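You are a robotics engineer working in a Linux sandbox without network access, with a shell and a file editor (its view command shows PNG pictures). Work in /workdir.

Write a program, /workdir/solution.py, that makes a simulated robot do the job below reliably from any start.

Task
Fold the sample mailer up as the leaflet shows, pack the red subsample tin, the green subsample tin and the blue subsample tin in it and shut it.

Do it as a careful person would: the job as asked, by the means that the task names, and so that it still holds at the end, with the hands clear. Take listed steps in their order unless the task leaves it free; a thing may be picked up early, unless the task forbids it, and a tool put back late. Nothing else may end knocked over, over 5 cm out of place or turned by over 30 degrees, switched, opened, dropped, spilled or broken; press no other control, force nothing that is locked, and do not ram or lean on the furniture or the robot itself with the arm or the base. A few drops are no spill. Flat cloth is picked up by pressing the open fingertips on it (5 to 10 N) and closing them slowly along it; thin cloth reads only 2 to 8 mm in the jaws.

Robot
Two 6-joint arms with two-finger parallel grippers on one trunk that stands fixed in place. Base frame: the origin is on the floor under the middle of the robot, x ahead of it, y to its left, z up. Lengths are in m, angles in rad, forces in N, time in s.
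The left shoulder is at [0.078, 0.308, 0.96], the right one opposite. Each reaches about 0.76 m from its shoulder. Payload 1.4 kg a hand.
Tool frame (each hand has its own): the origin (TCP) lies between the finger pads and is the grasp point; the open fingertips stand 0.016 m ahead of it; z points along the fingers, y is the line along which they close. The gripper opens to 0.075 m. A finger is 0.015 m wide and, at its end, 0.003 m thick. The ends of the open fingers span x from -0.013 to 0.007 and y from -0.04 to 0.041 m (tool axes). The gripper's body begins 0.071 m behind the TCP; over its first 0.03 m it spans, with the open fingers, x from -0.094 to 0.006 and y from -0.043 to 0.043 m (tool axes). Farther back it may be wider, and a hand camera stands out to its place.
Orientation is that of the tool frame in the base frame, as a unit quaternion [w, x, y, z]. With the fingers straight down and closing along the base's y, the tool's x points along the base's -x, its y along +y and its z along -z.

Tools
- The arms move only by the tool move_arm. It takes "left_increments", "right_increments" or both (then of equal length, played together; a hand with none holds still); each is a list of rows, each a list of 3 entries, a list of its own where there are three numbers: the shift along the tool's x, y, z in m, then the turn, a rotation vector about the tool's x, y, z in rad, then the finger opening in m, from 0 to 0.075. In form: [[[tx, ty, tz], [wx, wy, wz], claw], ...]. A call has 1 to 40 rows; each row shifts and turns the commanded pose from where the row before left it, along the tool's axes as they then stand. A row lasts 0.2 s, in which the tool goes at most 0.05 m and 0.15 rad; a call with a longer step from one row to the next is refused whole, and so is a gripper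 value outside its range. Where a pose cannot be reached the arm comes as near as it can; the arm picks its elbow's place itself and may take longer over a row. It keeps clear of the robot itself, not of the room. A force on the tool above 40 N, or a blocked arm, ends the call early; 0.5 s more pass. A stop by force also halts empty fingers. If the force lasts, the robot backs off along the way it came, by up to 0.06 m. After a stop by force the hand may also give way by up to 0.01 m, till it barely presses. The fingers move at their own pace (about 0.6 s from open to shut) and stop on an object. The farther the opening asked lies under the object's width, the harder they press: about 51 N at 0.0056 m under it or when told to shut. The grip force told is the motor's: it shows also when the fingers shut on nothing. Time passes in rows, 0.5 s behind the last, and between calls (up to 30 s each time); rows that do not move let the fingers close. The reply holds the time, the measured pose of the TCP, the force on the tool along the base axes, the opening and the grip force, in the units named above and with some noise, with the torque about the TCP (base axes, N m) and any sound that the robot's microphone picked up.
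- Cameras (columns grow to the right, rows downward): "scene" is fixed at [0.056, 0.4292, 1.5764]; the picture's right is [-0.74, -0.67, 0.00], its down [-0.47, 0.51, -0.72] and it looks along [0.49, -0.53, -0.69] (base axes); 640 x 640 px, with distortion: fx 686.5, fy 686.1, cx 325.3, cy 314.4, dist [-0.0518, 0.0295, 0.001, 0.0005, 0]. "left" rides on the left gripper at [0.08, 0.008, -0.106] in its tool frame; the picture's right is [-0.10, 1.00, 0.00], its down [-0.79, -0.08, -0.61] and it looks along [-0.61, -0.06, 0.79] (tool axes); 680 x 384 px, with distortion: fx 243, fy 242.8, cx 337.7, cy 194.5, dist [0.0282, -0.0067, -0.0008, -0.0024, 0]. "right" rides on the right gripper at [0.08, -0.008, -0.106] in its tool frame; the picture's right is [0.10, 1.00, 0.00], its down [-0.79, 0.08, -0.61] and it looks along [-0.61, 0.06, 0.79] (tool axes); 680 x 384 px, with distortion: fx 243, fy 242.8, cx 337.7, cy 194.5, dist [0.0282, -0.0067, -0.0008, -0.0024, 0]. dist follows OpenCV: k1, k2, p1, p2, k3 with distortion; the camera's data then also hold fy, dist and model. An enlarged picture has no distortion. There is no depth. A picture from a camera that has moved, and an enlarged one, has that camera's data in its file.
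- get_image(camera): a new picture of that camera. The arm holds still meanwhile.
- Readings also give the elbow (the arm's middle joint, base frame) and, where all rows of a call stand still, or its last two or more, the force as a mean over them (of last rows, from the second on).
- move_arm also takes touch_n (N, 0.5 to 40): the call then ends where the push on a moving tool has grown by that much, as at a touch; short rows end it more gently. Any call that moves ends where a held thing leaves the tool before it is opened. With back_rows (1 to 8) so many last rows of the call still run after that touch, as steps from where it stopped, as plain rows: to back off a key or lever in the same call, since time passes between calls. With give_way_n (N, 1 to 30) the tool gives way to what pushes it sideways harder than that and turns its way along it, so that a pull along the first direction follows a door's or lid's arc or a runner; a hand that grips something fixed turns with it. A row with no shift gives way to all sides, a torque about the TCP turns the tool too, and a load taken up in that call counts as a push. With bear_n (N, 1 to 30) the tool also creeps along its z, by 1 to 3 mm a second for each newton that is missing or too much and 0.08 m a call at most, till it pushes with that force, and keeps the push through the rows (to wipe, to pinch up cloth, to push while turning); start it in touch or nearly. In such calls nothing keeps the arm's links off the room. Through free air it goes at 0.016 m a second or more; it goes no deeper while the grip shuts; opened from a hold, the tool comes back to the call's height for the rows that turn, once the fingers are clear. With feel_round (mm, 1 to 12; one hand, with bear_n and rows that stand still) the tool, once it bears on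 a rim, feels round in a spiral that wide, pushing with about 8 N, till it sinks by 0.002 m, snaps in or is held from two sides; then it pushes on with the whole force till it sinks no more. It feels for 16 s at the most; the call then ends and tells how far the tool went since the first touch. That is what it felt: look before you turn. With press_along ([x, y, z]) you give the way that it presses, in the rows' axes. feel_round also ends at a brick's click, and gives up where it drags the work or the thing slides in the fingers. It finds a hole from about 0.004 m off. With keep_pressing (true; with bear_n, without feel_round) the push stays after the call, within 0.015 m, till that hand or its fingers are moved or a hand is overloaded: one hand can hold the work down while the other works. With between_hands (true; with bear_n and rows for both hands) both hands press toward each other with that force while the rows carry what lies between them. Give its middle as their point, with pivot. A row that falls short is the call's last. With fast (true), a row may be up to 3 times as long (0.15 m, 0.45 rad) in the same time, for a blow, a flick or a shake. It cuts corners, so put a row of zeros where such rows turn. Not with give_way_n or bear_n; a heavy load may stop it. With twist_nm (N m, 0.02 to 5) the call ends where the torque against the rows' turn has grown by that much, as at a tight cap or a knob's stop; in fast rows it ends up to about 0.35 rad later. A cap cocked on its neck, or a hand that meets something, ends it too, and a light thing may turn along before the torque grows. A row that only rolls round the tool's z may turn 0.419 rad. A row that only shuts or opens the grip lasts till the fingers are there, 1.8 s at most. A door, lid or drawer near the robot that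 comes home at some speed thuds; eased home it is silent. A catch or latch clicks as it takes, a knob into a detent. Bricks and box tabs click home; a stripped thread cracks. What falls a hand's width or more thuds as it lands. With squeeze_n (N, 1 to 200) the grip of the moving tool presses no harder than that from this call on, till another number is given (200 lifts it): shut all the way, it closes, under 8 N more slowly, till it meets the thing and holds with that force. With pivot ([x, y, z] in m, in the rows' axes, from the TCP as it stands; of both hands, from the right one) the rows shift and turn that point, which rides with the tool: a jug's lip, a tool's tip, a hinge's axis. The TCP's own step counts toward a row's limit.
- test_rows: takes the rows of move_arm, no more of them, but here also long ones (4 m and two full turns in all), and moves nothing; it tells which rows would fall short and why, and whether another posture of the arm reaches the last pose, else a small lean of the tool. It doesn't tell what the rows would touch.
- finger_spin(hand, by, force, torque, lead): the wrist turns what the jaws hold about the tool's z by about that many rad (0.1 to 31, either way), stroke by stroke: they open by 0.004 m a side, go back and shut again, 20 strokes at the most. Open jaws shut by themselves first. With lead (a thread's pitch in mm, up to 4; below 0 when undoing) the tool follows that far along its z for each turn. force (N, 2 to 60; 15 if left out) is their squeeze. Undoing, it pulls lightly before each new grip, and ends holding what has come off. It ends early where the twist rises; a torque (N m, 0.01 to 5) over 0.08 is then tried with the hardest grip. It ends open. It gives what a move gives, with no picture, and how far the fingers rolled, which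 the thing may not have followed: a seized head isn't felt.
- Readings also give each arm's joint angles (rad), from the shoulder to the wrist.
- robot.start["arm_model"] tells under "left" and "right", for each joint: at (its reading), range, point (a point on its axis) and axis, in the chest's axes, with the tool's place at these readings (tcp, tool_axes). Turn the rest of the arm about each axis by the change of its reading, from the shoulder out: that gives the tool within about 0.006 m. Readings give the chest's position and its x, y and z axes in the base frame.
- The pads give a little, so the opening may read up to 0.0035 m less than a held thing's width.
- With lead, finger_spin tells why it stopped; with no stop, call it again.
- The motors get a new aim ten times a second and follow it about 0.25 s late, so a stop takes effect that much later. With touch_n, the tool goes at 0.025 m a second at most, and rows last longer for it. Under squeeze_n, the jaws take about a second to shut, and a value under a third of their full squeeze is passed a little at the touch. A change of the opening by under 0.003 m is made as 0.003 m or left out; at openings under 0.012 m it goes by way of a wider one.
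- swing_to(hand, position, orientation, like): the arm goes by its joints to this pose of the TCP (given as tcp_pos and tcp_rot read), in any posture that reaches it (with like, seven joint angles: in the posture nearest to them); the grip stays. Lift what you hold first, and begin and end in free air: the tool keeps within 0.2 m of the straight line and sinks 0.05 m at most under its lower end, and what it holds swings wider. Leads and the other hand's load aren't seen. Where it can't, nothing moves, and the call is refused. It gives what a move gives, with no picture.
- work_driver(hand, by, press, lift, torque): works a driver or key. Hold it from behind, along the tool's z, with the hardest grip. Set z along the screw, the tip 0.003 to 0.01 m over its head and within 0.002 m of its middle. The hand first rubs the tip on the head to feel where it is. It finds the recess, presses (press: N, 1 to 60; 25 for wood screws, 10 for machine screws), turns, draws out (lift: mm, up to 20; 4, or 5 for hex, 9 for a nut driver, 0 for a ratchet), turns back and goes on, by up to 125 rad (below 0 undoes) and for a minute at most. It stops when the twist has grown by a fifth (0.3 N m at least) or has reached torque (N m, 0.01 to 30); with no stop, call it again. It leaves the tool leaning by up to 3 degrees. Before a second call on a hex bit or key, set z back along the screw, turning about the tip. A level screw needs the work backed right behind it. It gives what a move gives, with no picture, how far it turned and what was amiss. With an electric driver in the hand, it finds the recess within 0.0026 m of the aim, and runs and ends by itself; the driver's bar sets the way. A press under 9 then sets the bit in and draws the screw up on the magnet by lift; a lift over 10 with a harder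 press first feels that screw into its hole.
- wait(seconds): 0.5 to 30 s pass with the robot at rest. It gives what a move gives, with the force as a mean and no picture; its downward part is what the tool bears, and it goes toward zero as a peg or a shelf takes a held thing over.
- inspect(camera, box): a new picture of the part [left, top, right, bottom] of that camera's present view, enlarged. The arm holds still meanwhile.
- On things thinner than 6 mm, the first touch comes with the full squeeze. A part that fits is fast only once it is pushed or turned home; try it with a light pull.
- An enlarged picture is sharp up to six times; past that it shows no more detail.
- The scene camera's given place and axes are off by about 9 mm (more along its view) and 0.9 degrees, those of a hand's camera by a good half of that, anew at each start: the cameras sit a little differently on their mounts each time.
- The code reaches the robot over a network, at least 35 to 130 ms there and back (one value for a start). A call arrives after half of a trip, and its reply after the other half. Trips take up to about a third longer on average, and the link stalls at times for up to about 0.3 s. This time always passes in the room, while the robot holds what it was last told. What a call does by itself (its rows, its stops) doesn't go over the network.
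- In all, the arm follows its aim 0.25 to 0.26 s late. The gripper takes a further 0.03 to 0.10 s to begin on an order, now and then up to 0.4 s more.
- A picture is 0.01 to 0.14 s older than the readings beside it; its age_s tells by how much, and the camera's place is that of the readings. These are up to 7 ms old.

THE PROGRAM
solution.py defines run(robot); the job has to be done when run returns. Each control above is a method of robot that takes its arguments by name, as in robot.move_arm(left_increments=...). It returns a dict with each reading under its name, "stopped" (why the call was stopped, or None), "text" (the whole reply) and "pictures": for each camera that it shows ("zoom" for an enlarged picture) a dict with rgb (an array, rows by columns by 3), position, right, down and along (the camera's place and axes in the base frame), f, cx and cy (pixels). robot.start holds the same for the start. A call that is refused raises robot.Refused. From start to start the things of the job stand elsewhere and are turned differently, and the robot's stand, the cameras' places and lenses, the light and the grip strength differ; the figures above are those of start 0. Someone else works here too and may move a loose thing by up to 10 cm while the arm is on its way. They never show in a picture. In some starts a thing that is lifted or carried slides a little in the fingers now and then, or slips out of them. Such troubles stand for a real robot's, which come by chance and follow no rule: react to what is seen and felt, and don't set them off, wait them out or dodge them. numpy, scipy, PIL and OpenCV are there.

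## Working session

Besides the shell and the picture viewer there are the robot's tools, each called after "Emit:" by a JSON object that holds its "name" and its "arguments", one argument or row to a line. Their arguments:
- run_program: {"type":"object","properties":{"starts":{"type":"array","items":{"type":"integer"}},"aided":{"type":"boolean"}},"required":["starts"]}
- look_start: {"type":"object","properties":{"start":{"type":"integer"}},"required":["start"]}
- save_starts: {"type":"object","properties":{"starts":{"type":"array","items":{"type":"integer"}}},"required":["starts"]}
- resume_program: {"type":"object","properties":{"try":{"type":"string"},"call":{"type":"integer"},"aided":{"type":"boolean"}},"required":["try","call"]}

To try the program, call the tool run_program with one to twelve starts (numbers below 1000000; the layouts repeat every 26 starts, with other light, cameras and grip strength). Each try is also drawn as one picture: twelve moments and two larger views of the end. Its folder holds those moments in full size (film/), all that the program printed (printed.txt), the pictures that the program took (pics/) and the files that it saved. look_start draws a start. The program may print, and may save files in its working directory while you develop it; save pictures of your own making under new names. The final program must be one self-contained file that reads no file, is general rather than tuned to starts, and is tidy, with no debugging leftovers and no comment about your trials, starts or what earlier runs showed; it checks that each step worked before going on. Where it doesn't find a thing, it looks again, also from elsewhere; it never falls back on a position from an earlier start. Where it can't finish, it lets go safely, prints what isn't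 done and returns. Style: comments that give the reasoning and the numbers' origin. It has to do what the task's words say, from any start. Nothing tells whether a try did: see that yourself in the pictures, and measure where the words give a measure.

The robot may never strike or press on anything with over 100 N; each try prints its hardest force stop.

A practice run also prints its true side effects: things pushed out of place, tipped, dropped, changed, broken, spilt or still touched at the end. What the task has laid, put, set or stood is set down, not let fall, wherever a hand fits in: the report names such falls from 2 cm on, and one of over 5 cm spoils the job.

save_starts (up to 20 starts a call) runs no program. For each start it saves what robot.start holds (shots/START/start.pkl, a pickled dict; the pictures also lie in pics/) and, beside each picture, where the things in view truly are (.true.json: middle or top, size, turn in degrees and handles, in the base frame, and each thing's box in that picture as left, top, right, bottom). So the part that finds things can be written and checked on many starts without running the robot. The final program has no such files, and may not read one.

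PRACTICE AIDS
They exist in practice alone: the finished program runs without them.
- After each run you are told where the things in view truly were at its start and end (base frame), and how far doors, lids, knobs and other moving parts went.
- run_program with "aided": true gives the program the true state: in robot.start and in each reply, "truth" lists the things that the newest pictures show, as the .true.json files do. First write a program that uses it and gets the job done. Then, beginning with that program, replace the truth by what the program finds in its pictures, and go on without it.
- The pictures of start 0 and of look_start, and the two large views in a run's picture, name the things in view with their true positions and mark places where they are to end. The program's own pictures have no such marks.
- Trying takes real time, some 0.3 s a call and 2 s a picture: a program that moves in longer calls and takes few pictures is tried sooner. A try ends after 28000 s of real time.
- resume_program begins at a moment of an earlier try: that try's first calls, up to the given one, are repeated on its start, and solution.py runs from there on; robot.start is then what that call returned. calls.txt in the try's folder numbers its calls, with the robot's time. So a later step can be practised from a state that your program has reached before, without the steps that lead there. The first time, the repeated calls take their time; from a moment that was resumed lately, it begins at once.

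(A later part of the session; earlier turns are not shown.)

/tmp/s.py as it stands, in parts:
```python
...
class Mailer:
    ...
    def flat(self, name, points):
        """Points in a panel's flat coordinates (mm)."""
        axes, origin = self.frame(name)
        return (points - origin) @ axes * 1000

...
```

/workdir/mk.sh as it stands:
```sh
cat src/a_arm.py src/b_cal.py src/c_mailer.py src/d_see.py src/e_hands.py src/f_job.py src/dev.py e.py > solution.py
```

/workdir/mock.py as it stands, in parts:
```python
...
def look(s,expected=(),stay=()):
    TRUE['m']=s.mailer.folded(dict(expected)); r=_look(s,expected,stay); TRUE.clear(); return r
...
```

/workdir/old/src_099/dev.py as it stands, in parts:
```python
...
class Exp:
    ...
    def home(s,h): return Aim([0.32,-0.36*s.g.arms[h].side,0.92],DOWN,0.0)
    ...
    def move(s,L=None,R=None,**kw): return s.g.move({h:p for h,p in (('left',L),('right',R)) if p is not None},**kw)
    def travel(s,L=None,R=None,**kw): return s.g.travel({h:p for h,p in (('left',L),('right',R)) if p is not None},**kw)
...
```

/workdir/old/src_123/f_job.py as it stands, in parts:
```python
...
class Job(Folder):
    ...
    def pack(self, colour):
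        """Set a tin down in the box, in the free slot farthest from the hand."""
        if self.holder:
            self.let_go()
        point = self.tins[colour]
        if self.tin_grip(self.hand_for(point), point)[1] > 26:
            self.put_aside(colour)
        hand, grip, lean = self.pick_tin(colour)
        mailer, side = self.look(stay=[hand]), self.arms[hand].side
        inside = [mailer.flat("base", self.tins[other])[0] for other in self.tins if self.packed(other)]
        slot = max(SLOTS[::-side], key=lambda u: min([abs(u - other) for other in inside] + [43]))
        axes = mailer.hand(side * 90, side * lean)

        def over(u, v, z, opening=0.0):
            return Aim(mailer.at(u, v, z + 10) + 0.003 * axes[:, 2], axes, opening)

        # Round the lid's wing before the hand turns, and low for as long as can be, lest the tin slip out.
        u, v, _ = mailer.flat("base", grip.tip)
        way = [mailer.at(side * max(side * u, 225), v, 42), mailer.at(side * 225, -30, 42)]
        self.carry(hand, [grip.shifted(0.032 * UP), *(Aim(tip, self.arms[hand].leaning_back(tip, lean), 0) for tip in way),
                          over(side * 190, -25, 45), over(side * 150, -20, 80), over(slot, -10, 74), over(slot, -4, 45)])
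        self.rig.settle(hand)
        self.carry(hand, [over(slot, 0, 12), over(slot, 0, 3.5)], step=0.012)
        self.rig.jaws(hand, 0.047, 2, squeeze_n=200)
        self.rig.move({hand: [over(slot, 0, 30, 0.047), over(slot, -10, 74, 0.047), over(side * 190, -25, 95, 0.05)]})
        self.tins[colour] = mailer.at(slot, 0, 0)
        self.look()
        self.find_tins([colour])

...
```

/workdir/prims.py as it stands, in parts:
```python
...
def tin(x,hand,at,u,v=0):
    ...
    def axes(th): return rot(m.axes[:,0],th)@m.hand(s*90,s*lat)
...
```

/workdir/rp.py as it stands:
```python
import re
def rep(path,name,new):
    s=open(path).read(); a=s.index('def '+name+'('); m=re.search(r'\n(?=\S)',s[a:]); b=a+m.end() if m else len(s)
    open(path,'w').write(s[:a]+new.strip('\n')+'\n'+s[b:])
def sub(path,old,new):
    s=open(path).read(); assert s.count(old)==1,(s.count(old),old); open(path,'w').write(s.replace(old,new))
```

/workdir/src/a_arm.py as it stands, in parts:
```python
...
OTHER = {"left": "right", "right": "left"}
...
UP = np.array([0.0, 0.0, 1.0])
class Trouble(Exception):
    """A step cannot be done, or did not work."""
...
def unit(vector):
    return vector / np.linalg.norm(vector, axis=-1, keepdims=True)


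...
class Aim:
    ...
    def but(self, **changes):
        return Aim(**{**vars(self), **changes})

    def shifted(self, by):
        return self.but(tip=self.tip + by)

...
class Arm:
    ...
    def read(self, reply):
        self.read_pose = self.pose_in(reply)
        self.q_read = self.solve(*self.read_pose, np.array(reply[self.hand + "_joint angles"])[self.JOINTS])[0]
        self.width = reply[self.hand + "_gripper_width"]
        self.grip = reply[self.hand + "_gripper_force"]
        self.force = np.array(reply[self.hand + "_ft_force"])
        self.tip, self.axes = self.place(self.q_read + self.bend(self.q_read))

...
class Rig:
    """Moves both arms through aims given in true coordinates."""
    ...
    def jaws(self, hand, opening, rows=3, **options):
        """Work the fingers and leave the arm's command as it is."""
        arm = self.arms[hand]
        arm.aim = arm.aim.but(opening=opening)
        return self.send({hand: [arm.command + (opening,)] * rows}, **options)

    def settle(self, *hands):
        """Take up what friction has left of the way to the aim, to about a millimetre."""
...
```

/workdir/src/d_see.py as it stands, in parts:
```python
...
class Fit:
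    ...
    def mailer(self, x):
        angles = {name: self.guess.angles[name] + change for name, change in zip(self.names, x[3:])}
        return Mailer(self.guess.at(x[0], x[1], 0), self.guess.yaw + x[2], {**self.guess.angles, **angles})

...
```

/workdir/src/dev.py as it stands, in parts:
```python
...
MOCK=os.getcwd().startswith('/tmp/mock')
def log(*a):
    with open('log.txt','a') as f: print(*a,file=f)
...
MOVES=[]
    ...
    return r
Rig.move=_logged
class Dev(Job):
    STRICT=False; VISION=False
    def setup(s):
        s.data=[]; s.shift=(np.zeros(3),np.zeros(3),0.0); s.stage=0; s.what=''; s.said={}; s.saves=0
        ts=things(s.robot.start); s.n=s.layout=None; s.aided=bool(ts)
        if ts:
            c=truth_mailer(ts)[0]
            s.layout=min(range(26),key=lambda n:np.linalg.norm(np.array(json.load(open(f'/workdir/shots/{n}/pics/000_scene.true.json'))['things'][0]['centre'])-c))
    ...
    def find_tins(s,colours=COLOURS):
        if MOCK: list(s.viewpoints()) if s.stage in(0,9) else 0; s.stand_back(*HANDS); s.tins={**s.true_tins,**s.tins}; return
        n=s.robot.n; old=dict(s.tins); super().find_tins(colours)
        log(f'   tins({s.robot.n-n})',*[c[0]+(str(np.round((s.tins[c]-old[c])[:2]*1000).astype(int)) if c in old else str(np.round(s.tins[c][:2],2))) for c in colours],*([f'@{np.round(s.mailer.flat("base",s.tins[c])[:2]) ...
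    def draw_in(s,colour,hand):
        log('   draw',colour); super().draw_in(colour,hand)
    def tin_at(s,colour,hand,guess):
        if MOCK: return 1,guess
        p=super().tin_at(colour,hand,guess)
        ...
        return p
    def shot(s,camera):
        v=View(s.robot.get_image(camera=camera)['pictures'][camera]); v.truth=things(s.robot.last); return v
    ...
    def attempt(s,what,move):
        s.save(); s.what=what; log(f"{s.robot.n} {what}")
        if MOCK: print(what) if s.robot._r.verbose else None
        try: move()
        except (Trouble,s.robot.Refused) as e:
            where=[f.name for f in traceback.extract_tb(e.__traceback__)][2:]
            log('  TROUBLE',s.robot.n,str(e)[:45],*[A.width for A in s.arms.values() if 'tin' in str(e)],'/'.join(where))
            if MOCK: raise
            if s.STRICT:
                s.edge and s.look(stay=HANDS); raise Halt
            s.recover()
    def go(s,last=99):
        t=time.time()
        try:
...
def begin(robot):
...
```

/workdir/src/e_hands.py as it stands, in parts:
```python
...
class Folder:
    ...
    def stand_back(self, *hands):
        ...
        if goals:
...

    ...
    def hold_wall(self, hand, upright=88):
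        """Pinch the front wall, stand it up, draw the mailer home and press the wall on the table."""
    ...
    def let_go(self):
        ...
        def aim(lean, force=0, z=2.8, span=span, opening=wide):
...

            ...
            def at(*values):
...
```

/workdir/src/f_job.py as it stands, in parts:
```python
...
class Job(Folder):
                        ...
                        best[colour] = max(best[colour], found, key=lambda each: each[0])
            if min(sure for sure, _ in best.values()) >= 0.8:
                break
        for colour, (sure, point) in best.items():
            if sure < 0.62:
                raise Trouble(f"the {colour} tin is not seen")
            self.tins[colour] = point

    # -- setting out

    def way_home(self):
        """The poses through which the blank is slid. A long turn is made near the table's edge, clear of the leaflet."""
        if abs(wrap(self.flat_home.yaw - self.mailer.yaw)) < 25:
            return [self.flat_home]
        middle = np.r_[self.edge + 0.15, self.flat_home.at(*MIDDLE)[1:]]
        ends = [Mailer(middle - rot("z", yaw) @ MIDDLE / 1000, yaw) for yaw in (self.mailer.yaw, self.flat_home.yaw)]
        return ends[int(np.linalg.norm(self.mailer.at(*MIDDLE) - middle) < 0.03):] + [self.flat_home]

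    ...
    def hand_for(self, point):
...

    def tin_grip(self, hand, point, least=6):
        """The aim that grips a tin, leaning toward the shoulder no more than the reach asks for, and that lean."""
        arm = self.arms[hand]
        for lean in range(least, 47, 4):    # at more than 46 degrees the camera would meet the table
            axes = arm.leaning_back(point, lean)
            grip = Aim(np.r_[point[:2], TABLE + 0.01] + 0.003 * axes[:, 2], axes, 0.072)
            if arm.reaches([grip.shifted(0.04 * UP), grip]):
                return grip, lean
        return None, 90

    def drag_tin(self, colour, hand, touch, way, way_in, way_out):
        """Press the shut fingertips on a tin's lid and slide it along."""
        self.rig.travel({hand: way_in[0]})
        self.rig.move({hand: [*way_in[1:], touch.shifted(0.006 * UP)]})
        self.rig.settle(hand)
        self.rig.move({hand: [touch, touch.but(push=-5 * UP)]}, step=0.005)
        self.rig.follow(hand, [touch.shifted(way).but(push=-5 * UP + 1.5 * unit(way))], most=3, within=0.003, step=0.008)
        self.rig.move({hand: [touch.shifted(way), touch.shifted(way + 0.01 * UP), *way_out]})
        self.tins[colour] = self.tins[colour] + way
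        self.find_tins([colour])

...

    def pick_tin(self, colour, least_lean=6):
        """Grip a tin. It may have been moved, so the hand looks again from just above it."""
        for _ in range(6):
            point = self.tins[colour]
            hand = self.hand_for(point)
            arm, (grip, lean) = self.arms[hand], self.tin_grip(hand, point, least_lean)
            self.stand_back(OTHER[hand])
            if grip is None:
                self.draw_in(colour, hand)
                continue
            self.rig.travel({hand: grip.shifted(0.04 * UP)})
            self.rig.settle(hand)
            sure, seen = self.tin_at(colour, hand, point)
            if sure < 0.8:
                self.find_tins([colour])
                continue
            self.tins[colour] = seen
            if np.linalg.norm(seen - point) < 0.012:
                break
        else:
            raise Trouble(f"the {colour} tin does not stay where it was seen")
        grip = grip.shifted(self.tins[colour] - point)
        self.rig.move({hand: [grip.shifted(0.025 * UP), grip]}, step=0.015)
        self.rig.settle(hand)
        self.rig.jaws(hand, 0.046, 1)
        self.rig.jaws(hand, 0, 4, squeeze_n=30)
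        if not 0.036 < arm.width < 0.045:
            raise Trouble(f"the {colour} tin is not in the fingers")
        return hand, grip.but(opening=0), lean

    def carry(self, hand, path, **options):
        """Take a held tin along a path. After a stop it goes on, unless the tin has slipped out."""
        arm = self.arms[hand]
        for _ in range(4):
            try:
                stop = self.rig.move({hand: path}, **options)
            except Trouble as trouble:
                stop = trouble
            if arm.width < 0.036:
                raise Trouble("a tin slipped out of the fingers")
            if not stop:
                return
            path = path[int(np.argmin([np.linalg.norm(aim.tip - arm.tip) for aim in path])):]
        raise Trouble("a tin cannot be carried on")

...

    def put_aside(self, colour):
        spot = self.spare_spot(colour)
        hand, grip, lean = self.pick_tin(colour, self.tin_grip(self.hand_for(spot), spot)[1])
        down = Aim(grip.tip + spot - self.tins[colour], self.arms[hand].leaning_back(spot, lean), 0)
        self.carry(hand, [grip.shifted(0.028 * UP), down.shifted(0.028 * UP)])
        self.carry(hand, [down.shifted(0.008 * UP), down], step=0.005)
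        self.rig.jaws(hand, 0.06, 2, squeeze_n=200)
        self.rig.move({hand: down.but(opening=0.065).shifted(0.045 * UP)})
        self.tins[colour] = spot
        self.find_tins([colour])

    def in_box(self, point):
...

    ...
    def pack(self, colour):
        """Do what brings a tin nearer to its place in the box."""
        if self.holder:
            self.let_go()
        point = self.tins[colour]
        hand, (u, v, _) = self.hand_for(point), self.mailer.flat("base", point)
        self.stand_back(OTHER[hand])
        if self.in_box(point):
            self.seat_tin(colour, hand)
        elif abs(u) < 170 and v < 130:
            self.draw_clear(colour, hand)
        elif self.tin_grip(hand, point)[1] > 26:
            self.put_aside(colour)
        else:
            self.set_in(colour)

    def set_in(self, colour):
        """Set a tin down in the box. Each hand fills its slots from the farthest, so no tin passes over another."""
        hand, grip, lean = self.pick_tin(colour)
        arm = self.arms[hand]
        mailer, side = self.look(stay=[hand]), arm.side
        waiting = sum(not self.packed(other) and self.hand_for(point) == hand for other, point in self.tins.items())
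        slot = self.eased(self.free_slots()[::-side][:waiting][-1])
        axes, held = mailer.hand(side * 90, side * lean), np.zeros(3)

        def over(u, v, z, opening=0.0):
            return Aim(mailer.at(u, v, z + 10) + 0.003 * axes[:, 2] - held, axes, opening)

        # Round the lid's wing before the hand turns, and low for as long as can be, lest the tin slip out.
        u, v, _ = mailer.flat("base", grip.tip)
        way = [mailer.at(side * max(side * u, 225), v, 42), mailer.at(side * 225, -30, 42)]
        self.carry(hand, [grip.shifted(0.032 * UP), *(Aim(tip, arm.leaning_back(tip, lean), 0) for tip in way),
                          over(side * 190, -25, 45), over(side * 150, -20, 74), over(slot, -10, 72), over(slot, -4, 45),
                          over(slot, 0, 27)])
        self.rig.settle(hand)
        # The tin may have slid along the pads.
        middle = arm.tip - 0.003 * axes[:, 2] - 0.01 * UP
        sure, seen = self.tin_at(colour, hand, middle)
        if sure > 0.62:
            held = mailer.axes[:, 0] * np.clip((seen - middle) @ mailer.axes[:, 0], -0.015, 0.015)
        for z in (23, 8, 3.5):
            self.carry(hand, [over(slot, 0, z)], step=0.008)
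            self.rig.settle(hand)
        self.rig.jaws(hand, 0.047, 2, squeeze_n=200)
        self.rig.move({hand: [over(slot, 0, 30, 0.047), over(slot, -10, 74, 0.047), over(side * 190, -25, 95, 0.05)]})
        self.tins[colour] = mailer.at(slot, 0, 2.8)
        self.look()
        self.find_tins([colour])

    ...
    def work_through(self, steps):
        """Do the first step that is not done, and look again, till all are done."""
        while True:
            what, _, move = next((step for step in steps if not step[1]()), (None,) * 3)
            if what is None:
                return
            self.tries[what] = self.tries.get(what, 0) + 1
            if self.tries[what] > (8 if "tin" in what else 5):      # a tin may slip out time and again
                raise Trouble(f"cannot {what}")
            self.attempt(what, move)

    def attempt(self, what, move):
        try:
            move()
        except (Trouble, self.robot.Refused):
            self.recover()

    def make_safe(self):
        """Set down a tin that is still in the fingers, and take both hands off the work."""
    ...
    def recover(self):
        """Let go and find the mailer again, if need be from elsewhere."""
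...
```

View /workdir/v/m.png

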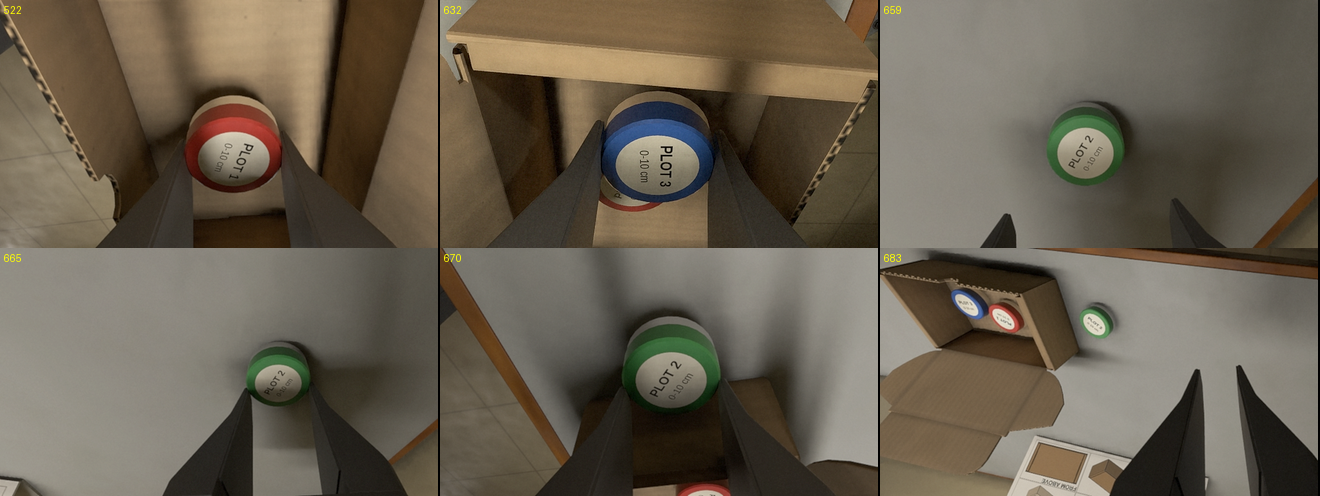

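```bash
cd /workdir && python3 - <<'E'
from rp import sub
J='src/f_job.py'
s=open(J).read()
a=s.index('    def pick_tin(');b=s.index('    def carry(')
s=s[:a]+'''    def pick_tin(self, colour, least_lean=6):
        """Grip a tin. It may have been moved, so the hand looks again from just above it."""
        point = self.tins[colour]
        hand = self.hand_for(point)
        arm, (grip, lean) = self.arms[hand], self.tin_grip(hand, point, least_lean)
        self.stand_back(OTHER[hand])
        self.rig.travel({hand: grip.shifted(0.04 * UP)})
        self.rig.settle(hand)
        sure, seen = self.tin_at(colour, hand, point)
        if sure < 0.8 or np.linalg.norm(seen - point) > 0.015:
            raise Trouble(f"the {colour} tin is not where it was")
        self.tins[colour], grip = seen, grip.shifted(seen - point)
        self.rig.move({hand: [grip.shifted(0.025 * UP), grip.shifted(0.008 * UP)]}, step=0.015)
        self.rig.settle(hand)
        self.rig.move({hand: grip}, step=0.004)
        self.rig.settle(hand)
        self.rig.jaws(hand, 0.046, 1)
        self.rig.jaws(hand, 0, 4, squeeze_n=30)
        if not 0.036 < arm.width < 0.045:
            raise Trouble(f"the {colour} tin is not in the fingers")
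        return hand, grip.but(opening=0), lean

'''+s[b:]
open(J,'w').write(s)
sub(J,'''    def put_aside(self, colour):
        spot =''','''    def put_aside(self, colour):
        hand = self.hand_for(self.tins[colour])
        if self.tin_grip(hand, self.tins[colour])[0] is None:
            return self.draw_in(colour, hand)
        spot =''')
sub(J,'''        self.rig.travel({hand: way_in[0]})
        self.rig.move({hand: [*way_in[1:], touch''','''        self.stand_back(OTHER[hand])
        self.rig.travel({hand: way_in[0]})
        self.rig.move({hand: [*way_in[1:], touch''')
sub(J,'''        self.tins[colour] = self.tins[colour] + way
        self.find_tins([colour])''','''        self.tins[colour] = self.tins[colour] + way
        self.look_round()''')
sub(J,'''        self.tins[colour] = spot
        self.find_tins([colour])''','''        self.tins[colour] = spot
        self.find_tins([colour])''')
sub(J,'''        self.tins[colour] = mailer.at(slot, 0, 2.8)
        self.look()
        self.find_tins([colour])''','''        self.tins[colour] = mailer.at(slot, 0, 2.8)
        self.look_round()''')
sub(J,'''    # -- setting out
''','''    def look_round(self):
        self.look()
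        self.find_tins()

    # -- setting out
''')
sub(J,'''        if self.holder:
            self.let_go()
        point = self.tins[colour]
        hand, (u, v, _) = self.hand_for(point), self.mailer.flat("base", point)
        self.stand_back(OTHER[hand])
        if self.in_box(point):''','''        if self.holder:
            self.let_go()
        point = self.tins[colour]
        hand, (u, v, _) = self.hand_for(point), self.mailer.flat("base", point)
        if np.linalg.norm(self.mailer.centre - self.home.centre) > 0.03 or abs(self.mailer.yaw - self.home.yaw) > 8:
            self.hold_wall(self.hand_for(self.mailer.centre))
            self.let_go()
            self.find_tins()
        elif self.in_box(point):''')
sub(J,'''over(side * 190, -25, 45), over(side * 150, -20, 74), over(slot, -10, 72), over(slot, -4, 45),
                          over(slot, 0, 27)])
        self.rig.settle(hand)
        # The tin may have slid along the pads.
        middle = arm.tip - 0.003 * axes[:, 2] - 0.01 * UP
        sure, seen = self.tin_at(colour, hand, middle)
        if sure > 0.62:
            held = mailer.axes[:, 0] * np.clip((seen - middle) @ mailer.axes[:, 0], -0.015, 0.015)
        for z in (23, 8, 3.5):
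''','''over(side * 195, -25, 48), over(side * 160, -20, 86), over(slot, -10, 80), over(slot, -4, 45),
                          over(slot, 0, 27)])
        self.rig.settle(hand)
        for z in (10, 3.5):
''')
sub(J,"axes, held = mailer.hand(side * 90, side * lean), np.zeros(3)","axes = mailer.hand(side * 90, side * lean)")
sub(J,"0.003 * axes[:, 2] - held, axes","0.003 * axes[:, 2], axes")
sub(J,'''(8 if "tin" in what else 5)''','''(10 if "tin" in what else 5)''')
sub(J,'''        except (Trouble, self.robot.Refused):
            self.recover()''','''        except (Trouble, self.robot.Refused):
            self.recover()
            if what.endswith(("tin", "tin aside")):
                self.find_tins()''')
D='src/dev.py'
sub(D,"            s.recover()\n","            s.recover()\n            if what.endswith(('tin','tin aside')): s.find_tins()\n")
sub(D,"Rig.move=_logged\n",'''Rig.move=_logged
_settle=Rig.settle
def _settled(self,*hands):
    e0={h:self.arms[h].tip-self.arms[h].aim.tip for h in hands}; _settle(self,*hands)
    for h in hands*(not MOCK):
        A=self.arms[h]; MOVES.append(dict(h=h,call=self.robot.n,by=[traceback.extract_stack()[-2].name,'settle'],kw={},before=e0[h],tip=A.tip-A.aim.tip,at=A.aim.tip,F=A.force,stop=None))
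Rig.settle=_settled
''')
sub(D,"    def shot(s,camera):",'''    def pick_tin(s,colour,*a):
        hand,grip,lean=r=super().pick_tin(colour,*a); A=s.arms[hand]
        if not MOCK:
            p=Job.tin_at(s,colour,hand,s.tins[colour]); ax=unit(A.axes[:,0]*[1,1,0]); log(f'   grip {p[0]:.2f} tin{(p[1]-s.tins[colour])@ax*1000:.0f} tip{(A.tip-grip.tip)@ax*1000:.0f},{(A.tip-grip.tip)[2]*1000:.0f} w{A.width*1000:.1f}')
        return r
    def shot(s,camera):''')
E
cat > e.py <<'E'
def run(robot): begin(robot).go()
E
sh mk.sh; python3 mock.py 1,17,20 c 2>&1 | grep -v -E "crack_|raise_|fold_|roll_|pry|tuck|crease|bend|poke|press_lid|slide|tune"
```

```text
1 ok calls 461 time 1019 rows 3307 pics 100
    put_aside>put_aside:l ymax 0.423
    pack>pack/let_go:l front 0, left front ear 8, left top 4, left inner 4, left outer 9
    pack>pick_tin/travel:l ymax 0.553
    pack>pick_tin/pick_tin:l ymax 0.553
    pack>pack/set_in:l lid 7
    pack>set_in/carry:r lid 9
    pack>pack/set_in:r lid 7
17 ok calls 468 time 1019 rows 3284 pics 98
    pack>pack/let_go:l front 0, left front ear 7, left top 4, left inner 4, left outer 9
    pack>pack/set_in:l lid 6
    pack>pack/set_in:r lid 7
20 ok calls 472 time 1043 rows 3393 pics 104
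    pack>pack/let_go:l front 0, left front ear 8, left top 4, left inner 4, left outer 9
    pack>pack/set_in:l lid 7
    pack>set_in/carry:r lid 9
    pack>pack/set_in:r lid 7
```

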